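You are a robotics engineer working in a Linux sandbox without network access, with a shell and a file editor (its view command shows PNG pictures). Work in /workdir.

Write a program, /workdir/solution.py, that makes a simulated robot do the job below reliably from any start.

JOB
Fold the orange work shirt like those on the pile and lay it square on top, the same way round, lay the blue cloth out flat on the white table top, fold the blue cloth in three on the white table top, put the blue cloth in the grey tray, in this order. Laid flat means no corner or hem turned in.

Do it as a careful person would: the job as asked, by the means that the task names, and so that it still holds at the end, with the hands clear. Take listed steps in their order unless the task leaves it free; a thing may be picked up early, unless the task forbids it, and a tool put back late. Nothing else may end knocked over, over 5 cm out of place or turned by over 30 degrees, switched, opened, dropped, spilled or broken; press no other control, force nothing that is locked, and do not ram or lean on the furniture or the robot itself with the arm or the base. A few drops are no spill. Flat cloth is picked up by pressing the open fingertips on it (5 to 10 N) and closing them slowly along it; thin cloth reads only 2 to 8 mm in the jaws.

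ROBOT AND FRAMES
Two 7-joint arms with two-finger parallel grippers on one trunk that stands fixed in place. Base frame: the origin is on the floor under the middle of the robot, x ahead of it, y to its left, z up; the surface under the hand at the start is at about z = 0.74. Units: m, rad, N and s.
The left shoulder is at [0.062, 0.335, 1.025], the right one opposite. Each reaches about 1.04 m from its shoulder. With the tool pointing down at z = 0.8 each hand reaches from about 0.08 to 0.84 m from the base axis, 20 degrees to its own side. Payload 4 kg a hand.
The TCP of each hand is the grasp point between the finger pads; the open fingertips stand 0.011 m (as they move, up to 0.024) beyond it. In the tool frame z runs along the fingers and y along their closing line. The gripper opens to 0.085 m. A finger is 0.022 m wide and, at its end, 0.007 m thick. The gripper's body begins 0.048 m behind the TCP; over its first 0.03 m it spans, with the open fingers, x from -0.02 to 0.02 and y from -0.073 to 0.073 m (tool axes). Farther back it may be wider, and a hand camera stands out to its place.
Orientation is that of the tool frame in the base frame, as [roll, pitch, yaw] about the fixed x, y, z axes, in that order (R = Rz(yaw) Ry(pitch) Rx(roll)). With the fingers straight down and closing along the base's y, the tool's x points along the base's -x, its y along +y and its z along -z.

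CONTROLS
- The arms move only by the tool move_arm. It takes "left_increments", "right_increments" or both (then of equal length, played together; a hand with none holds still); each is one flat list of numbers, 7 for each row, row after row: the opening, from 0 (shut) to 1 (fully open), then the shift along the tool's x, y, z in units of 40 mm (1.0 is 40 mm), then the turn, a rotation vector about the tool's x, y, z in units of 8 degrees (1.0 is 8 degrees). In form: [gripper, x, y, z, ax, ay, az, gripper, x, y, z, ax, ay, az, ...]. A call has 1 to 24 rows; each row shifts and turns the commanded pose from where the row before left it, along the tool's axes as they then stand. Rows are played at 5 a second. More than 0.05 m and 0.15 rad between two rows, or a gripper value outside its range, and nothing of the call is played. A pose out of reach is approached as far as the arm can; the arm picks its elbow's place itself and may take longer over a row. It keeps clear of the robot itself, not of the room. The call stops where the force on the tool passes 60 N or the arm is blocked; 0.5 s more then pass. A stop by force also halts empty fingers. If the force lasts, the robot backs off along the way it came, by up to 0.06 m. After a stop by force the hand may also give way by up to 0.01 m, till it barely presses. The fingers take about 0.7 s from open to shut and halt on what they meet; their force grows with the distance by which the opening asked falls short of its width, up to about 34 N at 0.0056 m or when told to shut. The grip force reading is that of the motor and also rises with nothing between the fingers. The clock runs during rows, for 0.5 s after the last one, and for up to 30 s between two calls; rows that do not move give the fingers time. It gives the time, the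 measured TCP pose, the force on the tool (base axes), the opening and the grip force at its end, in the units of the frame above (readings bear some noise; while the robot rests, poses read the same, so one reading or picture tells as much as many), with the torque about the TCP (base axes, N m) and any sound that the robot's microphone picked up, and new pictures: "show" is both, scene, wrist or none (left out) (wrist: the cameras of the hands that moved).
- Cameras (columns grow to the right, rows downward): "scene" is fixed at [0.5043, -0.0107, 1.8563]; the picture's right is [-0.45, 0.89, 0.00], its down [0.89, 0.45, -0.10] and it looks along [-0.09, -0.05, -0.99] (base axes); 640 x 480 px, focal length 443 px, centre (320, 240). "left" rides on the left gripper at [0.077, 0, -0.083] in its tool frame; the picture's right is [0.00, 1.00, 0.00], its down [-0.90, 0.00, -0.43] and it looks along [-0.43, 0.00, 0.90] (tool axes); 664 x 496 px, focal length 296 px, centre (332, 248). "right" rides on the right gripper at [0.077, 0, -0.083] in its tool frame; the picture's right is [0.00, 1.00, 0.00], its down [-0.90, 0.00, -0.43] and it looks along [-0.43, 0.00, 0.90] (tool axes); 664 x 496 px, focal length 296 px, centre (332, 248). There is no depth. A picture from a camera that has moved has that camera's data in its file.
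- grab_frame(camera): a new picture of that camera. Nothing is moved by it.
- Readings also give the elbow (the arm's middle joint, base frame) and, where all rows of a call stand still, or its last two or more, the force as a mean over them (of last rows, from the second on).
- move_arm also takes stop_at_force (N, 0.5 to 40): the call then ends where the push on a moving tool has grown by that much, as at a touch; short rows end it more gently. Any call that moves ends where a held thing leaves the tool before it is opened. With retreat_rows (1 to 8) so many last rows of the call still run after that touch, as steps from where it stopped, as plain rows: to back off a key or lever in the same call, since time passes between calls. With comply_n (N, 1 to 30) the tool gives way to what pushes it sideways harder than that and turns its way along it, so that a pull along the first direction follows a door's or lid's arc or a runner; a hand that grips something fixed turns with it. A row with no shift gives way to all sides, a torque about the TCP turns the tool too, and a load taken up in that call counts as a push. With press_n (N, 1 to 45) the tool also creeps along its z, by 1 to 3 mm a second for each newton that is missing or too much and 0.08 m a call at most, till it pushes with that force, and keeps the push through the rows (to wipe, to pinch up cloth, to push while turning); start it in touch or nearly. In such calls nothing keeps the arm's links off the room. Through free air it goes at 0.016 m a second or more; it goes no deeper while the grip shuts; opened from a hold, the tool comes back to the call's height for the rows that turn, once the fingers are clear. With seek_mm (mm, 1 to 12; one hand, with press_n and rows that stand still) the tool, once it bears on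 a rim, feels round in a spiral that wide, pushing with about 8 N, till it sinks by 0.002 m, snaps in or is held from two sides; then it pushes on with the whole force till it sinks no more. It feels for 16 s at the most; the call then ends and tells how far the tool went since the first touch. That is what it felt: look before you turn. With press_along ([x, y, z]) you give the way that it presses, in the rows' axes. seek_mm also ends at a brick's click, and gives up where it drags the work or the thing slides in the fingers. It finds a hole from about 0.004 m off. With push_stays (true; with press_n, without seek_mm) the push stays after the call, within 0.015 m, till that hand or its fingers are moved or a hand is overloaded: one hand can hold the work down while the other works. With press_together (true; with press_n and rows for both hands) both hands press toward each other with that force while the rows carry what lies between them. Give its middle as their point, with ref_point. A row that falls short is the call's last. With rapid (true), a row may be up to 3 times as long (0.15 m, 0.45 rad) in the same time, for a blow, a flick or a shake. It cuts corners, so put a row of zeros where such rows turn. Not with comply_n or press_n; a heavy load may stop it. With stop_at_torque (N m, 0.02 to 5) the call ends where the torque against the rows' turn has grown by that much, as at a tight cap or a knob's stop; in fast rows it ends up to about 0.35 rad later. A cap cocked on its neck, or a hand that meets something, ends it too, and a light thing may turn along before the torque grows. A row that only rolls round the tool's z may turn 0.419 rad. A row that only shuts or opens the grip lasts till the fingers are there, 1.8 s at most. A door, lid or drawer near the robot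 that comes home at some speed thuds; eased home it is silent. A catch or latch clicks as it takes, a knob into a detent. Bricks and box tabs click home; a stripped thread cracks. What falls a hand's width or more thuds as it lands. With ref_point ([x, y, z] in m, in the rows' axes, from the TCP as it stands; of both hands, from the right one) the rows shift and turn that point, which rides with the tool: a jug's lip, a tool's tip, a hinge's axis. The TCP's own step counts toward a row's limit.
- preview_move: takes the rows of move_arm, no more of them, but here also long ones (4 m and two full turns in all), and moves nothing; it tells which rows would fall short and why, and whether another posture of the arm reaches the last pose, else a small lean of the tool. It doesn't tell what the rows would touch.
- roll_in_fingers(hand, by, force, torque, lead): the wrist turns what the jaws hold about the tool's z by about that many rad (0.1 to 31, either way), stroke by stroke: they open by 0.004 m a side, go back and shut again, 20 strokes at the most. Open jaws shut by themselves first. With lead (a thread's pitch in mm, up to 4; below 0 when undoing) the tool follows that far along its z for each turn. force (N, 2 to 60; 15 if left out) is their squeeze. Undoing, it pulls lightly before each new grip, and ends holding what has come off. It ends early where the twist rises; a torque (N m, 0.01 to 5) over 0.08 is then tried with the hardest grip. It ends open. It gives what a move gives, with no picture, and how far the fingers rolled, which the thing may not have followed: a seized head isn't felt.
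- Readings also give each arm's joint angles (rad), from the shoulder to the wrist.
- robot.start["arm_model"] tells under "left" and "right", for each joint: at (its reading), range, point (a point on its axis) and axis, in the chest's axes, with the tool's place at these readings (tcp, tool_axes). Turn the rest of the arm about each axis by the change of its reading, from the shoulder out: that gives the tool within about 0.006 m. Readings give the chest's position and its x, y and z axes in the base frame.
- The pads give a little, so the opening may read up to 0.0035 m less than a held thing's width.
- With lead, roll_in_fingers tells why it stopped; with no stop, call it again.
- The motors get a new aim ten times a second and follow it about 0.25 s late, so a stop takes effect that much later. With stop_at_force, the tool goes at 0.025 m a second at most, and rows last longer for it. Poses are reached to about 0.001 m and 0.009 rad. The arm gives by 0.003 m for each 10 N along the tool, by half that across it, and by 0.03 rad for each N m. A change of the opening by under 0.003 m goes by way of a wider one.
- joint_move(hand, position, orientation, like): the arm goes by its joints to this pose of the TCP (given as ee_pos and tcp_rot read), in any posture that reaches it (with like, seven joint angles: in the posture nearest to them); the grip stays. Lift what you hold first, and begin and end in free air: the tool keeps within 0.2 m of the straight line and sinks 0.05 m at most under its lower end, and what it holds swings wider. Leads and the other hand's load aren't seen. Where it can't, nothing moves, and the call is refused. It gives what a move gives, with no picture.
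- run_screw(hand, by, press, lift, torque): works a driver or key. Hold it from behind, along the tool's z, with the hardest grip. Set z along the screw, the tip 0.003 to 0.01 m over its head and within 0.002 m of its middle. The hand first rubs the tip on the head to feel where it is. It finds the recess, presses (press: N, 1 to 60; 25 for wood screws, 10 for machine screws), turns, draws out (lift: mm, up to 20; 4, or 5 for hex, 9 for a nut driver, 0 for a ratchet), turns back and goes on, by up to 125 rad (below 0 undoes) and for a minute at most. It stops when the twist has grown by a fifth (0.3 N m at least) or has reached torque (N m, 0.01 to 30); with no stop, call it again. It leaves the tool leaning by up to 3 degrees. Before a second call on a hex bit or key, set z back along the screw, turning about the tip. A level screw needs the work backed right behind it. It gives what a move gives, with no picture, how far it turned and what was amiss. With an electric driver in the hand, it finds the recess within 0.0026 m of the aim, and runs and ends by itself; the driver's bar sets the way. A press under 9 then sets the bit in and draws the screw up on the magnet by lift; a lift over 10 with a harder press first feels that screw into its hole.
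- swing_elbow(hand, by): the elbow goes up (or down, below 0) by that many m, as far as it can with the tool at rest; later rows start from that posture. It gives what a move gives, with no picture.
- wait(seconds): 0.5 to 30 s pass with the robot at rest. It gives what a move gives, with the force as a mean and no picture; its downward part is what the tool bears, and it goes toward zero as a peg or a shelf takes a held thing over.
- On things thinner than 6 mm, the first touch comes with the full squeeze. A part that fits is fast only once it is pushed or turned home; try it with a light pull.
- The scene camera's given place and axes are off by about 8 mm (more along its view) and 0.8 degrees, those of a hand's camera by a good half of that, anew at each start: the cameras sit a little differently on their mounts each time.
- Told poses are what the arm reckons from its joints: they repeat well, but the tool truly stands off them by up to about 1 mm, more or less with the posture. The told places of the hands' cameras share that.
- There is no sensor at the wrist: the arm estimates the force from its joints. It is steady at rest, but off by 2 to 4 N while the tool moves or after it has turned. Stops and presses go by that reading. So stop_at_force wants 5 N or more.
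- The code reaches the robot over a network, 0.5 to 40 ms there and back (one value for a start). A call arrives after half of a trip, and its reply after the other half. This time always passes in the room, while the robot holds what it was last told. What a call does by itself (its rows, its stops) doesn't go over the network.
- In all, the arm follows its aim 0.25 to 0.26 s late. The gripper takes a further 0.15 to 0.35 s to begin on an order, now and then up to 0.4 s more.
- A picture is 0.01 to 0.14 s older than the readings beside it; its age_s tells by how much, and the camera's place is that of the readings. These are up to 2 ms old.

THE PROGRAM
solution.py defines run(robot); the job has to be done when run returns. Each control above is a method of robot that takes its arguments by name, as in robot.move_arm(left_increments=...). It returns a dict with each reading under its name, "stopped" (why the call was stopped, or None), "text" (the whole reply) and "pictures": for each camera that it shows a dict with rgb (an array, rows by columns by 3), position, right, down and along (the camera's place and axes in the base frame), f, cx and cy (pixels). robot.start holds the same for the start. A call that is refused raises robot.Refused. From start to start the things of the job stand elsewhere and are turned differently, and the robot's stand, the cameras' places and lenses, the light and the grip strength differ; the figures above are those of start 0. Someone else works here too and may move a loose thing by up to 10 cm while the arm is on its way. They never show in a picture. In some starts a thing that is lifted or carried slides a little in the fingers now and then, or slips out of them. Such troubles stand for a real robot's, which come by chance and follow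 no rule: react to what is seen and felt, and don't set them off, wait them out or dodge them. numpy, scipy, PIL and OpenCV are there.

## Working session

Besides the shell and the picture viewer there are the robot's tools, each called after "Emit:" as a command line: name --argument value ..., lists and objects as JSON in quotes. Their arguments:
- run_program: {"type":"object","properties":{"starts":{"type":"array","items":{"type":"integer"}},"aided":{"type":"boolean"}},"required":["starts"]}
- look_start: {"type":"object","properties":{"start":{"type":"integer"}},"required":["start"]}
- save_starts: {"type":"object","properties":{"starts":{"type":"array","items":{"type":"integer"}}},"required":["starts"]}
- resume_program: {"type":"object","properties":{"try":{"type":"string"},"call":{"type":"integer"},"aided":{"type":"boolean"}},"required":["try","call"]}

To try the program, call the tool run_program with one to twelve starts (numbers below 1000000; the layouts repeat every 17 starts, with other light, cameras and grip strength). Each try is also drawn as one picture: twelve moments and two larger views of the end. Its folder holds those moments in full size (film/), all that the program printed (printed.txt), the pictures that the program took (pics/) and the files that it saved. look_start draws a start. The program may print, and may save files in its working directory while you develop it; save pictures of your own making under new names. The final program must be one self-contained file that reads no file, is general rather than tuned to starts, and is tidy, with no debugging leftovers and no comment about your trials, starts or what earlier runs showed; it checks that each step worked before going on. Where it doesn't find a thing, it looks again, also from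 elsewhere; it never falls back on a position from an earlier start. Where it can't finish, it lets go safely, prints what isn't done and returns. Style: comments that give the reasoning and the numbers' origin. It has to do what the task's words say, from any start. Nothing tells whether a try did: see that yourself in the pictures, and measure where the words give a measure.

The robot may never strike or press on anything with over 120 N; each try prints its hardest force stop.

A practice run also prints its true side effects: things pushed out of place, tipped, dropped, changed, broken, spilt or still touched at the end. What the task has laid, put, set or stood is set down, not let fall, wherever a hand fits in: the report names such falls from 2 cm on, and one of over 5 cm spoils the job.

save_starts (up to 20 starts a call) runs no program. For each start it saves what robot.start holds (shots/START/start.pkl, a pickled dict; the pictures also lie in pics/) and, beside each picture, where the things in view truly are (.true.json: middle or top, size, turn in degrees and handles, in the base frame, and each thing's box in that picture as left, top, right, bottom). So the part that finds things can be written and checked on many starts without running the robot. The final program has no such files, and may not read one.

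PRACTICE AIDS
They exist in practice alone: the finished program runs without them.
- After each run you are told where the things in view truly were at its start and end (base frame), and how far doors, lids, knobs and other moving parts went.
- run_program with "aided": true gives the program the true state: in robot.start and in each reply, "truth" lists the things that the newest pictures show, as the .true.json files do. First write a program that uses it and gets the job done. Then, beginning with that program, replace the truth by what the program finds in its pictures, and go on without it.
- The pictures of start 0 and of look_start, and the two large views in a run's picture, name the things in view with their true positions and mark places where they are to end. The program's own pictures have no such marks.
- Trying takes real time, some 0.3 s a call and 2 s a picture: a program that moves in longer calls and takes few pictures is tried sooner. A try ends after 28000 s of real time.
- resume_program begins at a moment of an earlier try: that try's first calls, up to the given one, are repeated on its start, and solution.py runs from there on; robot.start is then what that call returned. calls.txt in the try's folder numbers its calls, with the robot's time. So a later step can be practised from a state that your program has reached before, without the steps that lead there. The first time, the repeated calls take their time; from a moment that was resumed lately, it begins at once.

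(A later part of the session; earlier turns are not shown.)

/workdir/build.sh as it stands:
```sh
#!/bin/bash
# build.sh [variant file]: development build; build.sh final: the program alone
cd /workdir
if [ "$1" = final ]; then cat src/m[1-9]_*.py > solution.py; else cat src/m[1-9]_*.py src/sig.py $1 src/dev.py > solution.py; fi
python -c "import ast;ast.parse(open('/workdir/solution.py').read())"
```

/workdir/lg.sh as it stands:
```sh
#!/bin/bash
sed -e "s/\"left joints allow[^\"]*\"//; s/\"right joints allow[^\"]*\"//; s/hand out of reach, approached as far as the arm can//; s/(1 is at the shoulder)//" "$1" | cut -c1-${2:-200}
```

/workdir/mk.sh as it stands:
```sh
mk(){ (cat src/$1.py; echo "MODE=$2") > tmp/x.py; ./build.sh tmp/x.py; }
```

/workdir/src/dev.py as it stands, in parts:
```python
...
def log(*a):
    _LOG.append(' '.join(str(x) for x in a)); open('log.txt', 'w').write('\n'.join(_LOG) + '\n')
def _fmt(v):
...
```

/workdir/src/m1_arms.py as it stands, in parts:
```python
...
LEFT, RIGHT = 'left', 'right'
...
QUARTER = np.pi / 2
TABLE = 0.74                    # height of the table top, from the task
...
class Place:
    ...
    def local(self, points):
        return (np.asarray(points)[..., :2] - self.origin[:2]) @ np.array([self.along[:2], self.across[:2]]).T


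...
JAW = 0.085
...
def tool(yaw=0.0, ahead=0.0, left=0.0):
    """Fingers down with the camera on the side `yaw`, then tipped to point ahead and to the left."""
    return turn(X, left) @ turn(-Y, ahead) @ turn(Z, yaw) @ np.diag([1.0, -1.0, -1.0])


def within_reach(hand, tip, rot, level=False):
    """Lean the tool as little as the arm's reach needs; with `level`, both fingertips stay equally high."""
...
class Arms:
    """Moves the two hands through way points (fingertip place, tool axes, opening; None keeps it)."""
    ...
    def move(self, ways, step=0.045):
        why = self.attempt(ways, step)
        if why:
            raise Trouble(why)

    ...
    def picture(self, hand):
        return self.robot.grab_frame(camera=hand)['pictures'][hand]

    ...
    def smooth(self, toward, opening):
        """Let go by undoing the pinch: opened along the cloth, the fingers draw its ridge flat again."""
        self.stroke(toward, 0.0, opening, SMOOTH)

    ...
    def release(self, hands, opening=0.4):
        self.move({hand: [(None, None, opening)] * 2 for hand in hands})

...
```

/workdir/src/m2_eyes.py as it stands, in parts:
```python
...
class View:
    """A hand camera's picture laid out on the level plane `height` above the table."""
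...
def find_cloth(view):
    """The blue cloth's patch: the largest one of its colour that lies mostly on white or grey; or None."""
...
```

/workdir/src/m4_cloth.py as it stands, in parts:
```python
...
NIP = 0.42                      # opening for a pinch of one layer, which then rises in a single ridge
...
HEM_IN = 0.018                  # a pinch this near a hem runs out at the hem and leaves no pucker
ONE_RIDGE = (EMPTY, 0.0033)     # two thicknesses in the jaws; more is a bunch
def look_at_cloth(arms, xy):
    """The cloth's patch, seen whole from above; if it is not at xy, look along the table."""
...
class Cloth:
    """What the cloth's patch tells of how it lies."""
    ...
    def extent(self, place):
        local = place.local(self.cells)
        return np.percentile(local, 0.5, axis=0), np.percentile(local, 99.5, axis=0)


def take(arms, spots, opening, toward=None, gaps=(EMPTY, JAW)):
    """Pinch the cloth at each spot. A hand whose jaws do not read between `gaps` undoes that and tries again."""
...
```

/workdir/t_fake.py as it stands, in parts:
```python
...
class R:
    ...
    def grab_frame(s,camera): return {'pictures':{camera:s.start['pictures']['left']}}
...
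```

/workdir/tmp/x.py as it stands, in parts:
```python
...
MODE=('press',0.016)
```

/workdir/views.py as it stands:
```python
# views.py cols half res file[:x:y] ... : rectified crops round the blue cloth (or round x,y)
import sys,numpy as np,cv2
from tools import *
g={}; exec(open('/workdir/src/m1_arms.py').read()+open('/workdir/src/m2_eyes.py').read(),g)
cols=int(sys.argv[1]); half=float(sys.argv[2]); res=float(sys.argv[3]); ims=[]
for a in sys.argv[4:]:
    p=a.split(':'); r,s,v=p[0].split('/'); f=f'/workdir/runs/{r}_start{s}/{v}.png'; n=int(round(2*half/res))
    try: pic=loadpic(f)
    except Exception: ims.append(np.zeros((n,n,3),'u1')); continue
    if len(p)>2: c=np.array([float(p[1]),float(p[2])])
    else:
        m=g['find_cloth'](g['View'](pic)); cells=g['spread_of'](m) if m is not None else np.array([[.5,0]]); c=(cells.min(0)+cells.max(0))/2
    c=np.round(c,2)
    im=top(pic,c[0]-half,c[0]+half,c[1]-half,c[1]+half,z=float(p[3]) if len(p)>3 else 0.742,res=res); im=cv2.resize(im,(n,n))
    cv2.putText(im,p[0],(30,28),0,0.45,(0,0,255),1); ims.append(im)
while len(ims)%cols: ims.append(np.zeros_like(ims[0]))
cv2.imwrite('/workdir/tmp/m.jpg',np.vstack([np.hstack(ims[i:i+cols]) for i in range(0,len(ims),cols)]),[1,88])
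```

View /workdir/tmp/m.jpg

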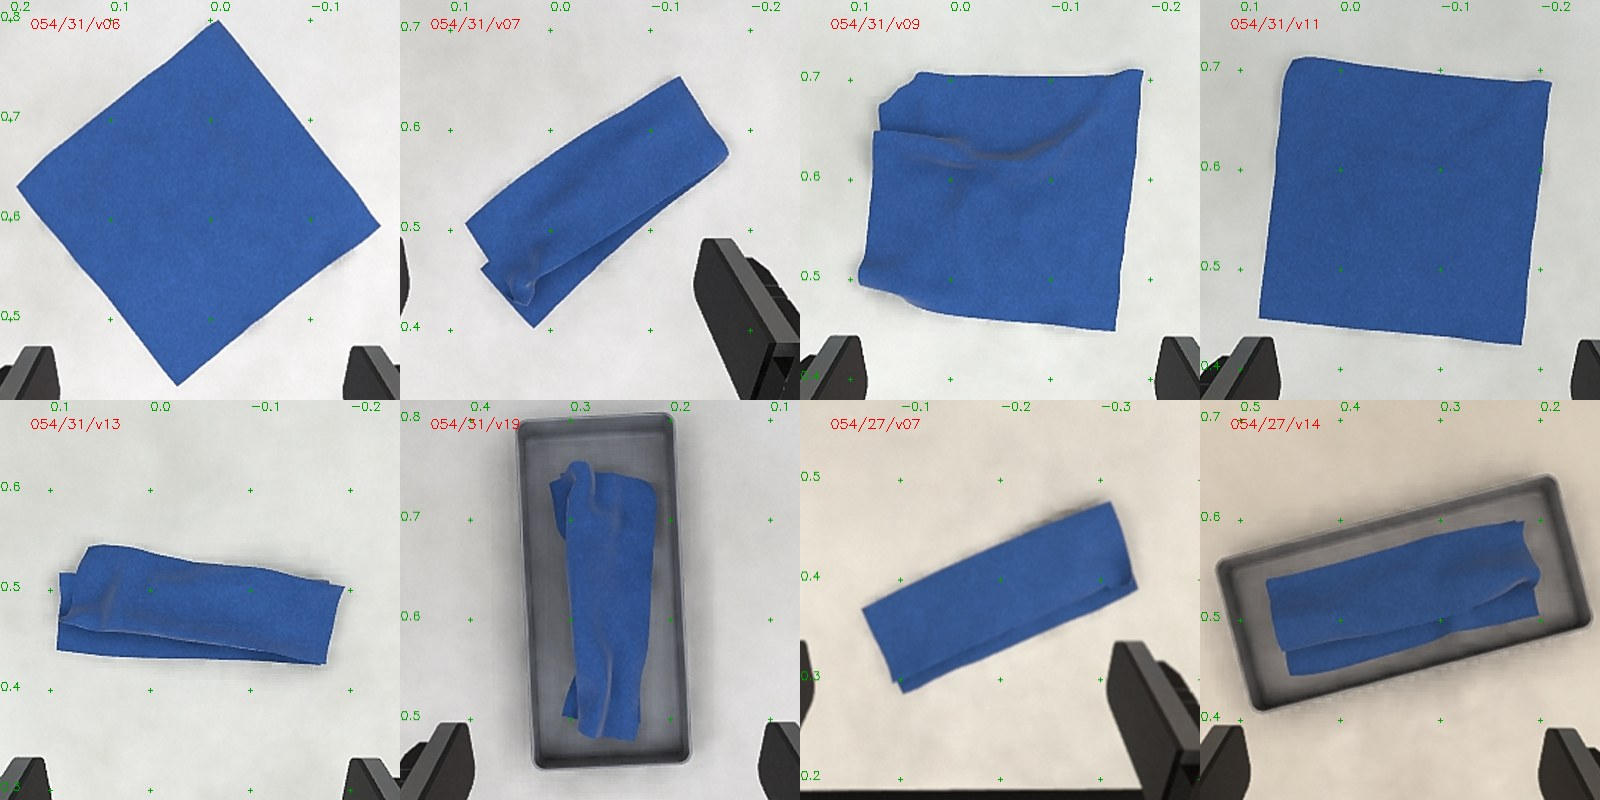

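```bash
cd /workdir && cat > src/x13.py <<'E'
def peek(arms, place, low, tag):
    r = arms.robot._r.grab_frame(camera='scene')
    for x in r.get('truth') or []:
        if x['name'] == 'blue cloth':
            c = np.array(x['own_corners']); l = place.local(c) - (low[0], 0)
            o = np.lexsort((l[:, 0], l[:, 1] < 0))
            log('   ', tag, ' '.join(f"({l[i,0]*1000:.0f},{l[i,1]*1000:.0f},{(c[i,2]-TABLE)*1000:.0f})" for i in o), x['lies_open'], 'hands', [np.round(1000*(place.local(arms.tip(h))[0]-low[0])) for h in (LEFT, RIGHT)], [np.round(1000*(arms.tip(h)[2]-TABLE)) for h in (LEFT, RIGHT)])
def fold_x(arms, cloth, arc, end, rel):
    place = cloth.place
    low, high = cloth.extent(place)
    third = (high[0] - low[0]) / 3
    across = {LEFT: high[1] - HEM_IN, RIGHT: low[1] + HEM_IN}
    def grip(hand, along, height):
        tip = place.at(along, across[hand], height)
        return tip, within_reach(hand, tip, tool(place.yaw + (QUARTER if hand == LEFT else -QUARTER)), level=True)
    peek(arms, place, low, 'flat')
    take(arms, {hand: grip(hand, high[0] - third, 0) for hand in across}, NIP, dict.fromkeys(across, -place.along), ONE_RIDGE)
    peek(arms, place, low, 'pinched')
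    ridge = NIP * JAW / 2
    crease, radius = low[0] + third, third - ridge
    go = lambda pts, g=None, step=0.02: arms.move({hand: [(*grip(hand, *at), g) for at in pts] for hand in across}, step=step)
    for at in [(crease + s * radius, h * radius) for s, h in arc] + [(low[0] + end[0], end[1])]:
        go([at]); peek(arms, place, low, 'arc')
    if rel == 'press':
        arms.smooth(dict.fromkeys(across, place.along), 0.22)
    else:
        arms.release(across, rel)
    peek(arms, place, low, 'released')
    go([(low[0] + end[0], 0.06)]); peek(arms, place, low, 'lifted')
def experiment(robot):
    _A['cloth'] = True
    arms = Arms(robot)
    cloth = None
    for h in (LEFT, RIGHT):
        if arms.tip(h)[2] > 1.0: cloth = Cloth(find_cloth(View(arms.picture(h)))); break
    log(_fmt(cloth))
    fold_x(arms, cloth, *MODE)
    look_at_cloth(arms, cloth.middle)
E
. ./mk.sh; mk x13 "(((0.75, 0.4), (0.35, 0.75), (-0.1, 0.85), (-0.55, 0.6)), (0.018, 0.012), 'press')"
```

```text
(no output)
```

Emit:
resume_program --try "054_start31" --call 31 --aided true

```text
start 31: the program ran to its end; ended at 112 s after 22 calls; force stops 0; side effects: none; picture: runs/055_start31/film.png
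truly, at the start (base frame, m): orange work shirt middle [0.595, -0.15, 0.742], its own corners (two of the hem, then the upper outer ends) [[0.228, 0.099, 0.742], [0.228, -0.399, 0.742], [0.777, -0.512, 0.741], [0.777, 0.212, 0.741]], the middle of its top edge [0.909, -0.15, 0.742], 100% lying open; blue cloth middle [0.369, 0.257, 0.753], its own corners [[0.287, 0.332, 0.742], [0.334, 0.255, 0.741], [0.346, 0.134, 0.741], [0.502, 0.237, 0.741]], 43% lying open; white table top top [0.58, -0.15, 0.74], turned -90.0 degrees; wash tray top [0.677, 0.355, 0.744], turned -176.0 degrees; grey tray middle [0.677, 0.355, 0.757], turned -176.0 degrees
truly, at the end (base frame, m): orange work shirt middle [0.761, -0.712, 0.77], its own corners (two of the hem, then the upper outer ends) [[0.652, -0.468, 0.755], [0.673, -0.546, 0.741], [0.735, -0.716, 0.741], [0.755, -0.551, 0.741]], the middle of its top edge [0.897, -0.826, 0.75], 21% lying open; blue cloth middle [0.536, -0.038, 0.746], its own corners [[0.671, -0.11, 0.741], [0.508, 0.095, 0.741], [0.404, 0.025, 0.741], [0.56, -0.171, 0.741]], 48% lying open; white table top top [0.58, -0.15, 0.74], turned -90.0 degrees; wash tray top [0.677, 0.355, 0.744], turned -176.0 degrees; folded orange work shirt middle [0.387, -0.586, 0.769], turned -89.0 degrees; folded orange work shirt middle [0.405, -0.593, 0.749], turned -91.0 degrees
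```

```bash
cd /workdir && ./lg.sh $(ls -d runs/* | tail -1)/log.txt 230
```

```text
  v01 l CLOTH own[[0.804,0.0],[0.635,0.204],[0.433,0.04],[0.597,-0.165]] top0.746 open1.0
Cloth(P(0.616,0.013,38.7) sh 1.008 size 0.264 0.263 dent 0.003 miss 0.007 [1.0, 1.1, 1.4, 1.4] True)
    flat (2,136,1) (263,137,1) (2,-127,1) (267,-128,1) 1.0 hands [np.float64(71.0), np.float64(-274.0)] [np.float64(290.0), np.float64(214.0)]
  stroke 0.42>0.00 l[0.569, 0.116, 0.743] gap 1.9 r[0.709, -0.054, 0.743] gap 1.9 3.3s
    pinched (4,136,1) (233,137,1) (8,-129,1) (236,-129,1) 0.89 hands [np.float64(156.0), np.float64(159.0)] [np.float64(3.0), np.float64(3.0)]
    arc (-13,144,1) (208,135,1) (-18,-120,1) (206,-129,1) 0.86 hands [np.float64(135.0), np.float64(133.0)] [np.float64(24.0), np.float64(19.0)]
    arc (-13,143,1) (168,128,1) (-19,-120,1) (162,-126,1) 0.68 hands [np.float64(109.0), np.float64(110.0)] [np.float64(51.0), np.float64(52.0)]
    arc (-16,144,1) (132,125,1) (-19,-119,1) (125,-126,1) 0.55 hands [np.float64(80.0), np.float64(80.0)] [np.float64(58.0), np.float64(58.0)]
    arc (-16,144,1) (112,131,1) (-19,-119,1) (113,-129,1) 0.52 hands [np.float64(48.0), np.float64(49.0)] [np.float64(41.0), np.float64(41.0)]
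    arc (-20,144,1) (97,133,1) (-26,-112,1) (92,-132,1) 0.46 hands [np.float64(19.0), np.float64(18.0)] [np.float64(12.0), np.float64(13.0)]
  stroke 0.00>0.22 l[0.453, 0.026, 0.746] gap 18.7 r[0.593, -0.15, 0.745] gap 18.5 2.5s
    released (-25,143,1) (96,131,1) (-30,-108,1) (94,-131,1) 0.47 hands [np.float64(9.0), np.float64(8.0)] [np.float64(6.0), np.float64(5.0)]
    lifted (-30,142,1) (95,132,1) (-30,-109,1) (94,-130,1) 0.48 hands [np.float64(18.0), np.float64(18.0)] [np.float64(61.0), np.float64(59.0)]
  v02 l CLOTH own[[0.671,-0.11],[0.508,0.095],[0.404,0.025],[0.56,-0.171]] top0.767 open0.48
[112s c13] look_at_cloth ([0.617, 0.013, 0.74]) -> Cloth(P(0.537,-0.044,38.2) sh 0.467 size 0.127 0.275 dent 0.010 miss 0.020 [1.1, 1.2, 1.0, 1.5] False)
real 38
```

```bash
cd /workdir && sed -i 's/\[np.round(1000\*(place.local(arms.tip(h))\[0\]-low\[0\])) for/[int(1000*(place.local(arms.tip(h))[0]-low[0])) for/; s/\[np.round(1000\*(arms.tip(h)\[2\]-TABLE)) for/[int(1000*(arms.tip(h)[2]-TABLE)) for/' src/x13.py; . ./mk.sh; mk x13 "(((1.0, 0.45), (0.75, 0.8), (0.35, 0.97), (-0.1, 0.97), (-0.55, 0.7)), (0.018, 0.018), 0.3)"
```

```text
(no output)
```

Emit:
resume_program --try "054_start31" --call 31 --aided true

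```text
start 31: the program ran to its end; ended at 112 s after 24 calls; force stops 0; side effects: none; picture: runs/056_start31/film.png
truly, at the start (base frame, m): orange work shirt middle [0.595, -0.15, 0.742], its own corners (two of the hem, then the upper outer ends) [[0.228, 0.099, 0.742], [0.228, -0.399, 0.742], [0.777, -0.512, 0.741], [0.777, 0.212, 0.741]], the middle of its top edge [0.909, -0.15, 0.742], 100% lying open; blue cloth middle [0.369, 0.257, 0.753], its own corners [[0.287, 0.332, 0.742], [0.334, 0.255, 0.741], [0.346, 0.134, 0.741], [0.502, 0.237, 0.741]], 43% lying open; white table top top [0.58, -0.15, 0.74], turned -90.0 degrees; wash tray top [0.677, 0.355, 0.744], turned -176.0 degrees; grey tray middle [0.677, 0.355, 0.757], turned -176.0 degrees
truly, at the end (base frame, m): orange work shirt middle [0.761, -0.712, 0.77], its own corners (two of the hem, then the upper outer ends) [[0.652, -0.468, 0.755], [0.673, -0.546, 0.741], [0.735, -0.716, 0.741], [0.755, -0.551, 0.741]], the middle of its top edge [0.897, -0.826, 0.75], 21% lying open; blue cloth middle [0.543, -0.037, 0.747], its own corners [[0.669, -0.108, 0.741], [0.508, 0.097, 0.741], [0.423, 0.04, 0.741], [0.585, -0.165, 0.741]], 41% lying open; white table top top [0.58, -0.15, 0.74], turned -90.0 degrees; wash tray top [0.677, 0.355, 0.744], turned -176.0 degrees; folded orange work shirt middle [0.387, -0.586, 0.769], turned -89.0 degrees; folded orange work shirt middle [0.405, -0.593, 0.749], turned -91.0 degrees
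```

```bash
cd /workdir && ./lg.sh $(ls -d runs/* | tail -1)/log.txt 230; . ./mk.sh; mk x13 "(((1.0, 0.6), (0.6, 1.0), (0.1, 1.15), (-0.35, 0.9), (-0.75, 0.5)), (0.018, 0.012), 'press')"
```

```text
  v01 l CLOTH own[[0.804,0.0],[0.635,0.204],[0.433,0.04],[0.597,-0.165]] top0.746 open1.0
Cloth(P(0.616,0.013,38.5) sh 1.008 size 0.264 0.263 dent 0.003 miss 0.007 [1.1, 0.9, 1.3, 1.4] True)
    flat (2,135,1) (262,138,1) (3,-128,1) (268,-127,1) 1.0 hands [71, -272] [290, 213]
  stroke 0.42>0.00 l[0.571, 0.116, 0.743] gap 1.9 r[0.71, -0.056, 0.743] gap 1.9 3.3s
    pinched (4,136,1) (231,137,1) (8,-129,1) (238,-128,1) 0.89 hands [157, 159] [2, 2]
    arc (-7,141,1) (222,136,1) (-6,-122,1) (224,-126,1) 0.88 hands [152, 150] [26, 22]
    arc (-5,139,1) (182,132,1) (-7,-123,1) (183,-126,1) 0.72 hands [137, 138] [55, 56]
    arc (-6,140,1) (139,127,1) (-6,-122,1) (146,-126,1) 0.59 hands [110, 109] [67, 66]
    arc (-5,140,1) (115,126,1) (-6,-122,1) (121,-126,1) 0.49 hands [78, 79] [65, 65]
    arc (-5,140,1) (105,132,1) (-6,-122,1) (110,-127,1) 0.46 hands [49, 48] [47, 48]
    arc (-4,141,1) (93,134,1) (-7,-120,1) (96,-129,1) 0.41 hands [17, 18] [17, 18]
    released (-6,141,1) (96,133,1) (-6,-120,1) (95,-128,1) 0.41 hands [17, 18] [18, 17]
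    lifted (-6,141,1) (96,133,1) (-6,-120,1) (95,-128,1) 0.41 hands [17, 17] [60, 59]
  v02 l CLOTH own[[0.669,-0.108],[0.508,0.097],[0.423,0.04],[0.585,-0.165]] top0.769 open0.41
[112s c14] look_at_cloth ([0.617, 0.013, 0.74]) -> Cloth(P(0.546,-0.040,41.2) sh 0.405 size 0.115 0.268 dent 0.011 miss 0.014 [2.1, 1.1, 1.4, 2.5] False)
real 34
```

Emit:
resume_program --try "054_start31" --call 31 --aided true

```text
start 31: the program ran to its end; ended at 113 s after 24 calls; force stops 0; side effects: none; picture: runs/057_start31/film.png
truly, at the start (base frame, m): orange work shirt middle [0.595, -0.15, 0.742], its own corners (two of the hem, then the upper outer ends) [[0.228, 0.099, 0.742], [0.228, -0.399, 0.742], [0.777, -0.512, 0.741], [0.777, 0.212, 0.741]], the middle of its top edge [0.909, -0.15, 0.742], 100% lying open; blue cloth middle [0.369, 0.257, 0.753], its own corners [[0.287, 0.332, 0.742], [0.334, 0.255, 0.741], [0.346, 0.134, 0.741], [0.502, 0.237, 0.741]], 43% lying open; white table top top [0.58, -0.15, 0.74], turned -90.0 degrees; wash tray top [0.677, 0.355, 0.744], turned -176.0 degrees; grey tray middle [0.677, 0.355, 0.757], turned -176.0 degrees
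truly, at the end (base frame, m): orange work shirt middle [0.761, -0.712, 0.77], its own corners (two of the hem, then the upper outer ends) [[0.652, -0.468, 0.755], [0.673, -0.546, 0.741], [0.735, -0.716, 0.741], [0.755, -0.551, 0.741]], the middle of its top edge [0.897, -0.826, 0.75], 21% lying open; blue cloth middle [0.539, -0.037, 0.748], its own corners [[0.664, -0.111, 0.741], [0.505, 0.098, 0.741], [0.424, 0.036, 0.741], [0.581, -0.164, 0.741]], 41% lying open; white table top top [0.58, -0.15, 0.74], turned -90.0 degrees; wash tray top [0.677, 0.355, 0.744], turned -176.0 degrees; folded orange work shirt middle [0.387, -0.586, 0.769], turned -89.0 degrees; folded orange work shirt middle [0.405, -0.593, 0.749], turned -91.0 degrees
```

```bash
cd /workdir && ./lg.sh $(ls -d runs/* | tail -1)/log.txt 230; python views.py 3 0.2 0.001 055/31/v02 056/31/v02 057/31/v02
```

```text
  v01 l CLOTH own[[0.804,0.0],[0.635,0.204],[0.433,0.04],[0.597,-0.165]] top0.746 open1.0
Cloth(P(0.616,0.013,38.5) sh 1.008 size 0.264 0.263 dent 0.003 miss 0.007 [1.0, 0.9, 1.3, 1.4] True)
    flat (2,135,1) (262,137,1) (3,-128,1) (268,-127,1) 1.0 hands [71, -272] [290, 213]
  stroke 0.42>0.00 l[0.571, 0.116, 0.743] gap 1.9 r[0.71, -0.056, 0.743] gap 1.9 3.3s
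    pinched (4,136,1) (232,138,1) (9,-130,1) (240,-127,1) 0.88 hands [157, 159] [2, 2]
    arc (-4,141,1) (214,136,1) (-3,-122,1) (220,-124,1) 0.84 hands [152, 150] [37, 33]
    arc (-3,140,1) (152,122,1) (-3,-122,1) (161,-126,1) 0.62 hands [126, 127] [67, 68]
    arc (-4,141,1) (116,117,8) (-3,-122,1) (116,-123,1) 0.45 hands [92, 92] [79, 78]
    arc (-3,141,1) (109,115,1) (-3,-122,1) (111,-125,1) 0.45 hands [62, 63] [61, 62]
    arc (-2,141,1) (104,132,1) (-2,-121,1) (109,-126,1) 0.43 hands [34, 34] [33, 33]
    arc (-2,141,1) (96,134,1) (-11,-115,1) (93,-127,1) 0.4 hands [17, 17] [12, 11]
  stroke 0.00>0.22 l[0.453, 0.026, 0.749] gap 19.2 r[0.592, -0.149, 0.748] gap 19.2 2.6s
    released (-7,136,1) (95,135,1) (-11,-114,1) (96,-123,1) 0.4 hands [8, 8] [8, 8]
    lifted (-7,137,1) (95,135,1) (-9,-117,1) (89,-127,1) 0.41 hands [18, 18] [60, 60]
  v02 l CLOTH own[[0.664,-0.111],[0.505,0.098],[0.424,0.036],[0.581,-0.164]] top0.779 open0.41
[113s c14] look_at_cloth ([0.617, 0.013, 0.74]) -> Cloth(P(0.545,-0.042,41.4) sh 0.398 size 0.116 0.268 dent 0.017 miss 0.011 [2.4, 3.0, 1.7, 1.4] False)
real 43
```

View /workdir/tmp/m.jpg

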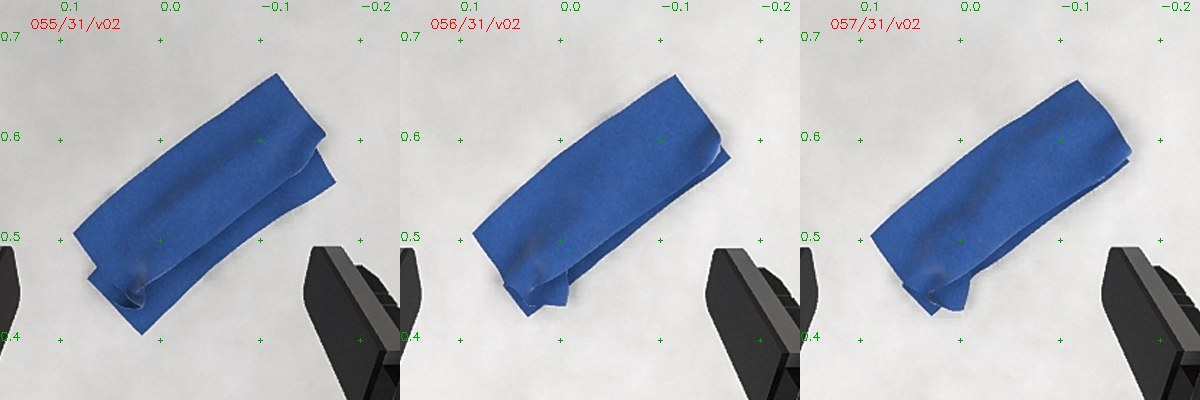

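```bash
cd /workdir && python - <<'E'
s=open('src/x13.py').read()
s=s.replace("def fold_x(arms, cloth, arc, end, rel):","def fold_x(arms, cloth, arc, end, rel, HEM_IN, spread, steps=False):")
s=s.replace("""    for at in [(crease + s * radius, h * radius) for s, h in arc] + [(low[0] + end[0], end[1])]:
        go([at]); peek(arms, place, low, 'arc')
""","""    pts = [(crease + s * radius, h * radius) for s, h in arc] + [(low[0] + end[0], end[1])]
    go(pts[:1]); peek(arms, place, low, 'up')
    across[LEFT] += spread; across[RIGHT] -= spread
    go(pts[1:]); peek(arms, place, low, 'arc'); log('forces', arms.now['left_wrist_force'], arms.now['right_wrist_force'])
""")
open('src/x13.py','w').write(s)
E
. ./mk.sh; mk x13 "(((1.08, 0.5), (0.75, 0.85), (0.3, 1.0), (-0.15, 0.97), (-0.6, 0.7)), (0.012, 0.016), 0.3, 0.010, 0.004)"
```

```text
(no output)
```

Emit:
resume_program --try "054_start31" --call 31 --aided true

```text
start 31: the program ran to its end; ended at 119 s after 19 calls; force stops 0; side effects: none; picture: runs/058_start31/film.png
truly, at the start (base frame, m): orange work shirt middle [0.595, -0.15, 0.742], its own corners (two of the hem, then the upper outer ends) [[0.228, 0.099, 0.742], [0.228, -0.399, 0.742], [0.777, -0.512, 0.741], [0.777, 0.212, 0.741]], the middle of its top edge [0.909, -0.15, 0.742], 100% lying open; blue cloth middle [0.369, 0.257, 0.753], its own corners [[0.287, 0.332, 0.742], [0.334, 0.255, 0.741], [0.346, 0.134, 0.741], [0.502, 0.237, 0.741]], 43% lying open; white table top top [0.58, -0.15, 0.74], turned -90.0 degrees; wash tray top [0.677, 0.355, 0.744], turned -176.0 degrees; grey tray middle [0.677, 0.355, 0.757], turned -176.0 degrees
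truly, at the end (base frame, m): orange work shirt middle [0.761, -0.712, 0.77], its own corners (two of the hem, then the upper outer ends) [[0.652, -0.468, 0.755], [0.673, -0.546, 0.741], [0.735, -0.716, 0.741], [0.755, -0.551, 0.741]], the middle of its top edge [0.897, -0.826, 0.75], 21% lying open; blue cloth middle [0.541, -0.043, 0.746], its own corners [[0.661, -0.115, 0.741], [0.499, 0.084, 0.741], [0.433, 0.04, 0.741], [0.603, -0.158, 0.741]], 34% lying open; white table top top [0.58, -0.15, 0.74], turned -90.0 degrees; wash tray top [0.677, 0.355, 0.744], turned -176.0 degrees; folded orange work shirt middle [0.387, -0.586, 0.769], turned -89.0 degrees; folded orange work shirt middle [0.405, -0.593, 0.749], turned -91.0 degrees
```

```bash
cd /workdir && . ./mk.sh; mk x13 "(((1.08, 0.5), (0.75, 0.85), (0.3, 1.0), (-0.15, 0.97), (-0.6, 0.7)), (0.012, 0.014), 'press', 0.010, 0.004)"
```

```text
(no output)
```

Emit:
resume_program --try "054_start31" --call 31 --aided true

```text
start 31: the program ran to its end; ended at 120 s after 19 calls; force stops 0; side effects: none; picture: runs/059_start31/film.png
truly, at the start (base frame, m): orange work shirt middle [0.595, -0.15, 0.742], its own corners (two of the hem, then the upper outer ends) [[0.228, 0.099, 0.742], [0.228, -0.399, 0.742], [0.777, -0.512, 0.741], [0.777, 0.212, 0.741]], the middle of its top edge [0.909, -0.15, 0.742], 100% lying open; blue cloth middle [0.369, 0.257, 0.753], its own corners [[0.287, 0.332, 0.742], [0.334, 0.255, 0.741], [0.346, 0.134, 0.741], [0.502, 0.237, 0.741]], 43% lying open; white table top top [0.58, -0.15, 0.74], turned -90.0 degrees; wash tray top [0.677, 0.355, 0.744], turned -176.0 degrees; grey tray middle [0.677, 0.355, 0.757], turned -176.0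 degrees
truly, at the end (base frame, m): orange work shirt middle [0.761, -0.712, 0.77], its own corners (two of the hem, then the upper outer ends) [[0.652, -0.468, 0.755], [0.673, -0.546, 0.741], [0.735, -0.716, 0.741], [0.755, -0.551, 0.741]], the middle of its top edge [0.897, -0.826, 0.75], 21% lying open; blue cloth middle [0.549, -0.038, 0.745], its own corners [[0.668, -0.11, 0.747], [0.5, 0.089, 0.746], [0.444, 0.047, 0.741], [0.607, -0.155, 0.741]], 39% lying open; white table top top [0.58, -0.15, 0.74], turned -90.0 degrees; wash tray top [0.677, 0.355, 0.744], turned -176.0 degrees; folded orange work shirt middle [0.387, -0.586, 0.769], turned -89.0 degrees; folded orange work shirt middle [0.405, -0.593, 0.749], turned -91.0 degrees
```

```bash
cd /workdir && . ./mk.sh; mk x13 "(((1.08, 0.5), (0.75, 0.85), (0.3, 1.0), (-0.15, 0.97), (-0.6, 0.7)), (0.012, 0.016), 0.3, 0.006, 0.008)"
```

```text
(no output)
```

Emit:
resume_program --try "054_start31" --call 31 --aided true

```text
start 31: the program ran to its end; ended at 109 s after 15 calls; force stops 0; side effects: none; picture: runs/060_start31/film.png
truly, at the start (base frame, m): orange work shirt middle [0.595, -0.15, 0.742], its own corners (two of the hem, then the upper outer ends) [[0.228, 0.099, 0.742], [0.228, -0.399, 0.742], [0.777, -0.512, 0.741], [0.777, 0.212, 0.741]], the middle of its top edge [0.909, -0.15, 0.742], 100% lying open; blue cloth middle [0.369, 0.257, 0.753], its own corners [[0.287, 0.332, 0.742], [0.334, 0.255, 0.741], [0.346, 0.134, 0.741], [0.502, 0.237, 0.741]], 43% lying open; white table top top [0.58, -0.15, 0.74], turned -90.0 degrees; wash tray top [0.677, 0.355, 0.744], turned -176.0 degrees; grey tray middle [0.677, 0.355, 0.757], turned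 -176.0 degrees
truly, at the end (base frame, m): orange work shirt middle [0.761, -0.712, 0.77], its own corners (two of the hem, then the upper outer ends) [[0.652, -0.468, 0.755], [0.673, -0.546, 0.741], [0.735, -0.716, 0.741], [0.755, -0.551, 0.741]], the middle of its top edge [0.897, -0.826, 0.75], 21% lying open; blue cloth middle [0.537, -0.037, 0.743], its own corners [[0.663, -0.113, 0.741], [0.501, 0.095, 0.741], [0.425, 0.046, 0.741], [0.594, -0.156, 0.741]], 43% lying open; white table top top [0.58, -0.15, 0.74], turned -90.0 degrees; wash tray top [0.677, 0.355, 0.744], turned -176.0 degrees; folded orange work shirt middle [0.387, -0.586, 0.769], turned -89.0 degrees; folded orange work shirt middle [0.405, -0.593, 0.749], turned -91.0 degrees
```

```bash
cd /workdir && for d in $(ls -d runs/* | tail -3); do ./lg.sh $d/log.txt 230 | tail -n +4; done; python views.py 3 0.2 0.001 058/31/v02 059/31/v02 060/31/v02
```

```text
  stroke 0.42>0.00 l[0.566, 0.123, 0.743] gap 1.9 r[0.715, -0.062, 0.743] gap 0.0 3.4s
  stroke 0.00>0.42 r[0.726, -0.054, 0.742] gap 36.5 3.3s
  stroke 0.48>0.00 r[0.711, -0.064, 0.743] gap 1.9 3.5s
    pinched (19,145,1) (229,137,1) (8,-121,1) (238,-127,1) 0.86 hands [157, 155] [3, 3]
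    up (15,142,1) (223,136,1) (13,-125,1) (232,-126,1) 0.83 hands [157, 156] [30, 28]
    arc (1,137,1) (80,129,1) (11,-125,1) (81,-126,2) 0.32 hands [11, 12] [17, 17]
forces [1.8, -2.3, 3.6] [-6.3, 3.1, 0.5]
    released (2,135,1) (81,128,1) (12,-126,1) (84,-128,1) 0.33 hands [11, 12] [15, 16]
    lifted (2,135,1) (81,128,1) (12,-126,1) (84,-128,1) 0.34 hands [12, 12] [60, 60]
  v02 l CLOTH own[[0.661,-0.115],[0.499,0.084],[0.433,0.04],[0.603,-0.158]] top0.778 open0.34
[119s c13] look_at_cloth ([0.617, 0.013, 0.74]) -> Cloth(P(0.540,-0.050,38.2) sh 0.328 size 0.096 0.265 dent 0.008 miss 0.007 [1.3] False)
real 46
  stroke 0.42>0.00 l[0.566, 0.123, 0.743] gap 0.0 r[0.715, -0.063, 0.743] gap 0.0 3.4s
  stroke 0.00>0.42 l[0.576, 0.132, 0.741] gap 36.0 r[0.726, -0.054, 0.742] gap 36.0 3.3s
  stroke 0.48>0.00 l[0.563, 0.122, 0.743] gap 1.9 r[0.711, -0.064, 0.743] gap 2.4 3.5s
    pinched (5,136,1) (233,134,1) (7,-129,1) (235,-128,1) 0.88 hands [154, 155] [2, 2]
    up (12,134,1) (232,135,1) (15,-129,1) (231,-129,1) 0.84 hands [157, 156] [29, 27]
    arc (15,133,1) (89,130,4) (14,-129,1) (87,-130,5) 0.34 hands [12, 11] [14, 14]
forces [0.3, -0.5, 1.8] [-4.3, 1.6, 1.5]
  stroke 0.00>0.22 l[0.441, 0.031, 0.747] gap 18.7 r[0.595, -0.161, 0.744] gap 18.5 2.6s
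    released (15,133,1) (86,131,6) (18,-126,0) (94,-129,7) 0.39 hands [2, 4] [6, 4]
    lifted (15,133,1) (86,131,6) (17,-126,1) (93,-129,7) 0.39 hands [12, 11] [59, 58]
  v02 l CLOTH own[[0.668,-0.11,0.747],[0.5,0.089,0.746],[0.444,0.047],[0.607,-0.155]] top0.754 open0.39
[120s c13] look_at_cloth ([0.617, 0.013, 0.74]) -> Cloth(P(0.547,-0.047,39.1) sh 0.382 size 0.098 0.269 dent 0.003 miss 0.006 [1.2, 0.9, 1.8, 2.5] False)
real 45
  stroke 0.42>0.00 l[0.564, 0.125, 0.743] gap 1.2 r[0.716, -0.065, 0.744] gap 1.7 3.4s
    pinched (5,137,1) (236,135,1) (8,-128,1) (243,-128,1) 0.9 hands [157, 158] [2, 3]
    up (3,144,1) (230,136,1) (3,-119,1) (231,-127,1) 0.88 hands [157, 156] [29, 25]
    arc (2,145,1) (91,134,1) (5,-118,1) (87,-130,1) 0.4 hands [12, 12] [17, 17]
forces [4.6, -6.7, 1.6] [-11.3, 5.8, 1.1]
    released (-0,144,1) (90,136,1) (6,-119,1) (87,-128,1) 0.43 hands [11, 12] [18, 16]
    lifted (-0,144,1) (90,136,1) (6,-119,1) (87,-128,1) 0.43 hands [12, 10] [57, 60]
  v02 l CLOTH own[[0.663,-0.113],[0.501,0.095],[0.425,0.046],[0.594,-0.156]] top0.758 open0.43
[109s c9] look_at_cloth ([0.617, 0.013, 0.74]) -> Cloth(P(0.542,-0.042,40.1) sh 0.411 size 0.109 0.275 dent 0.005 miss 0.012 [3.0, 1.7, 0.8] False)
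real 33
```

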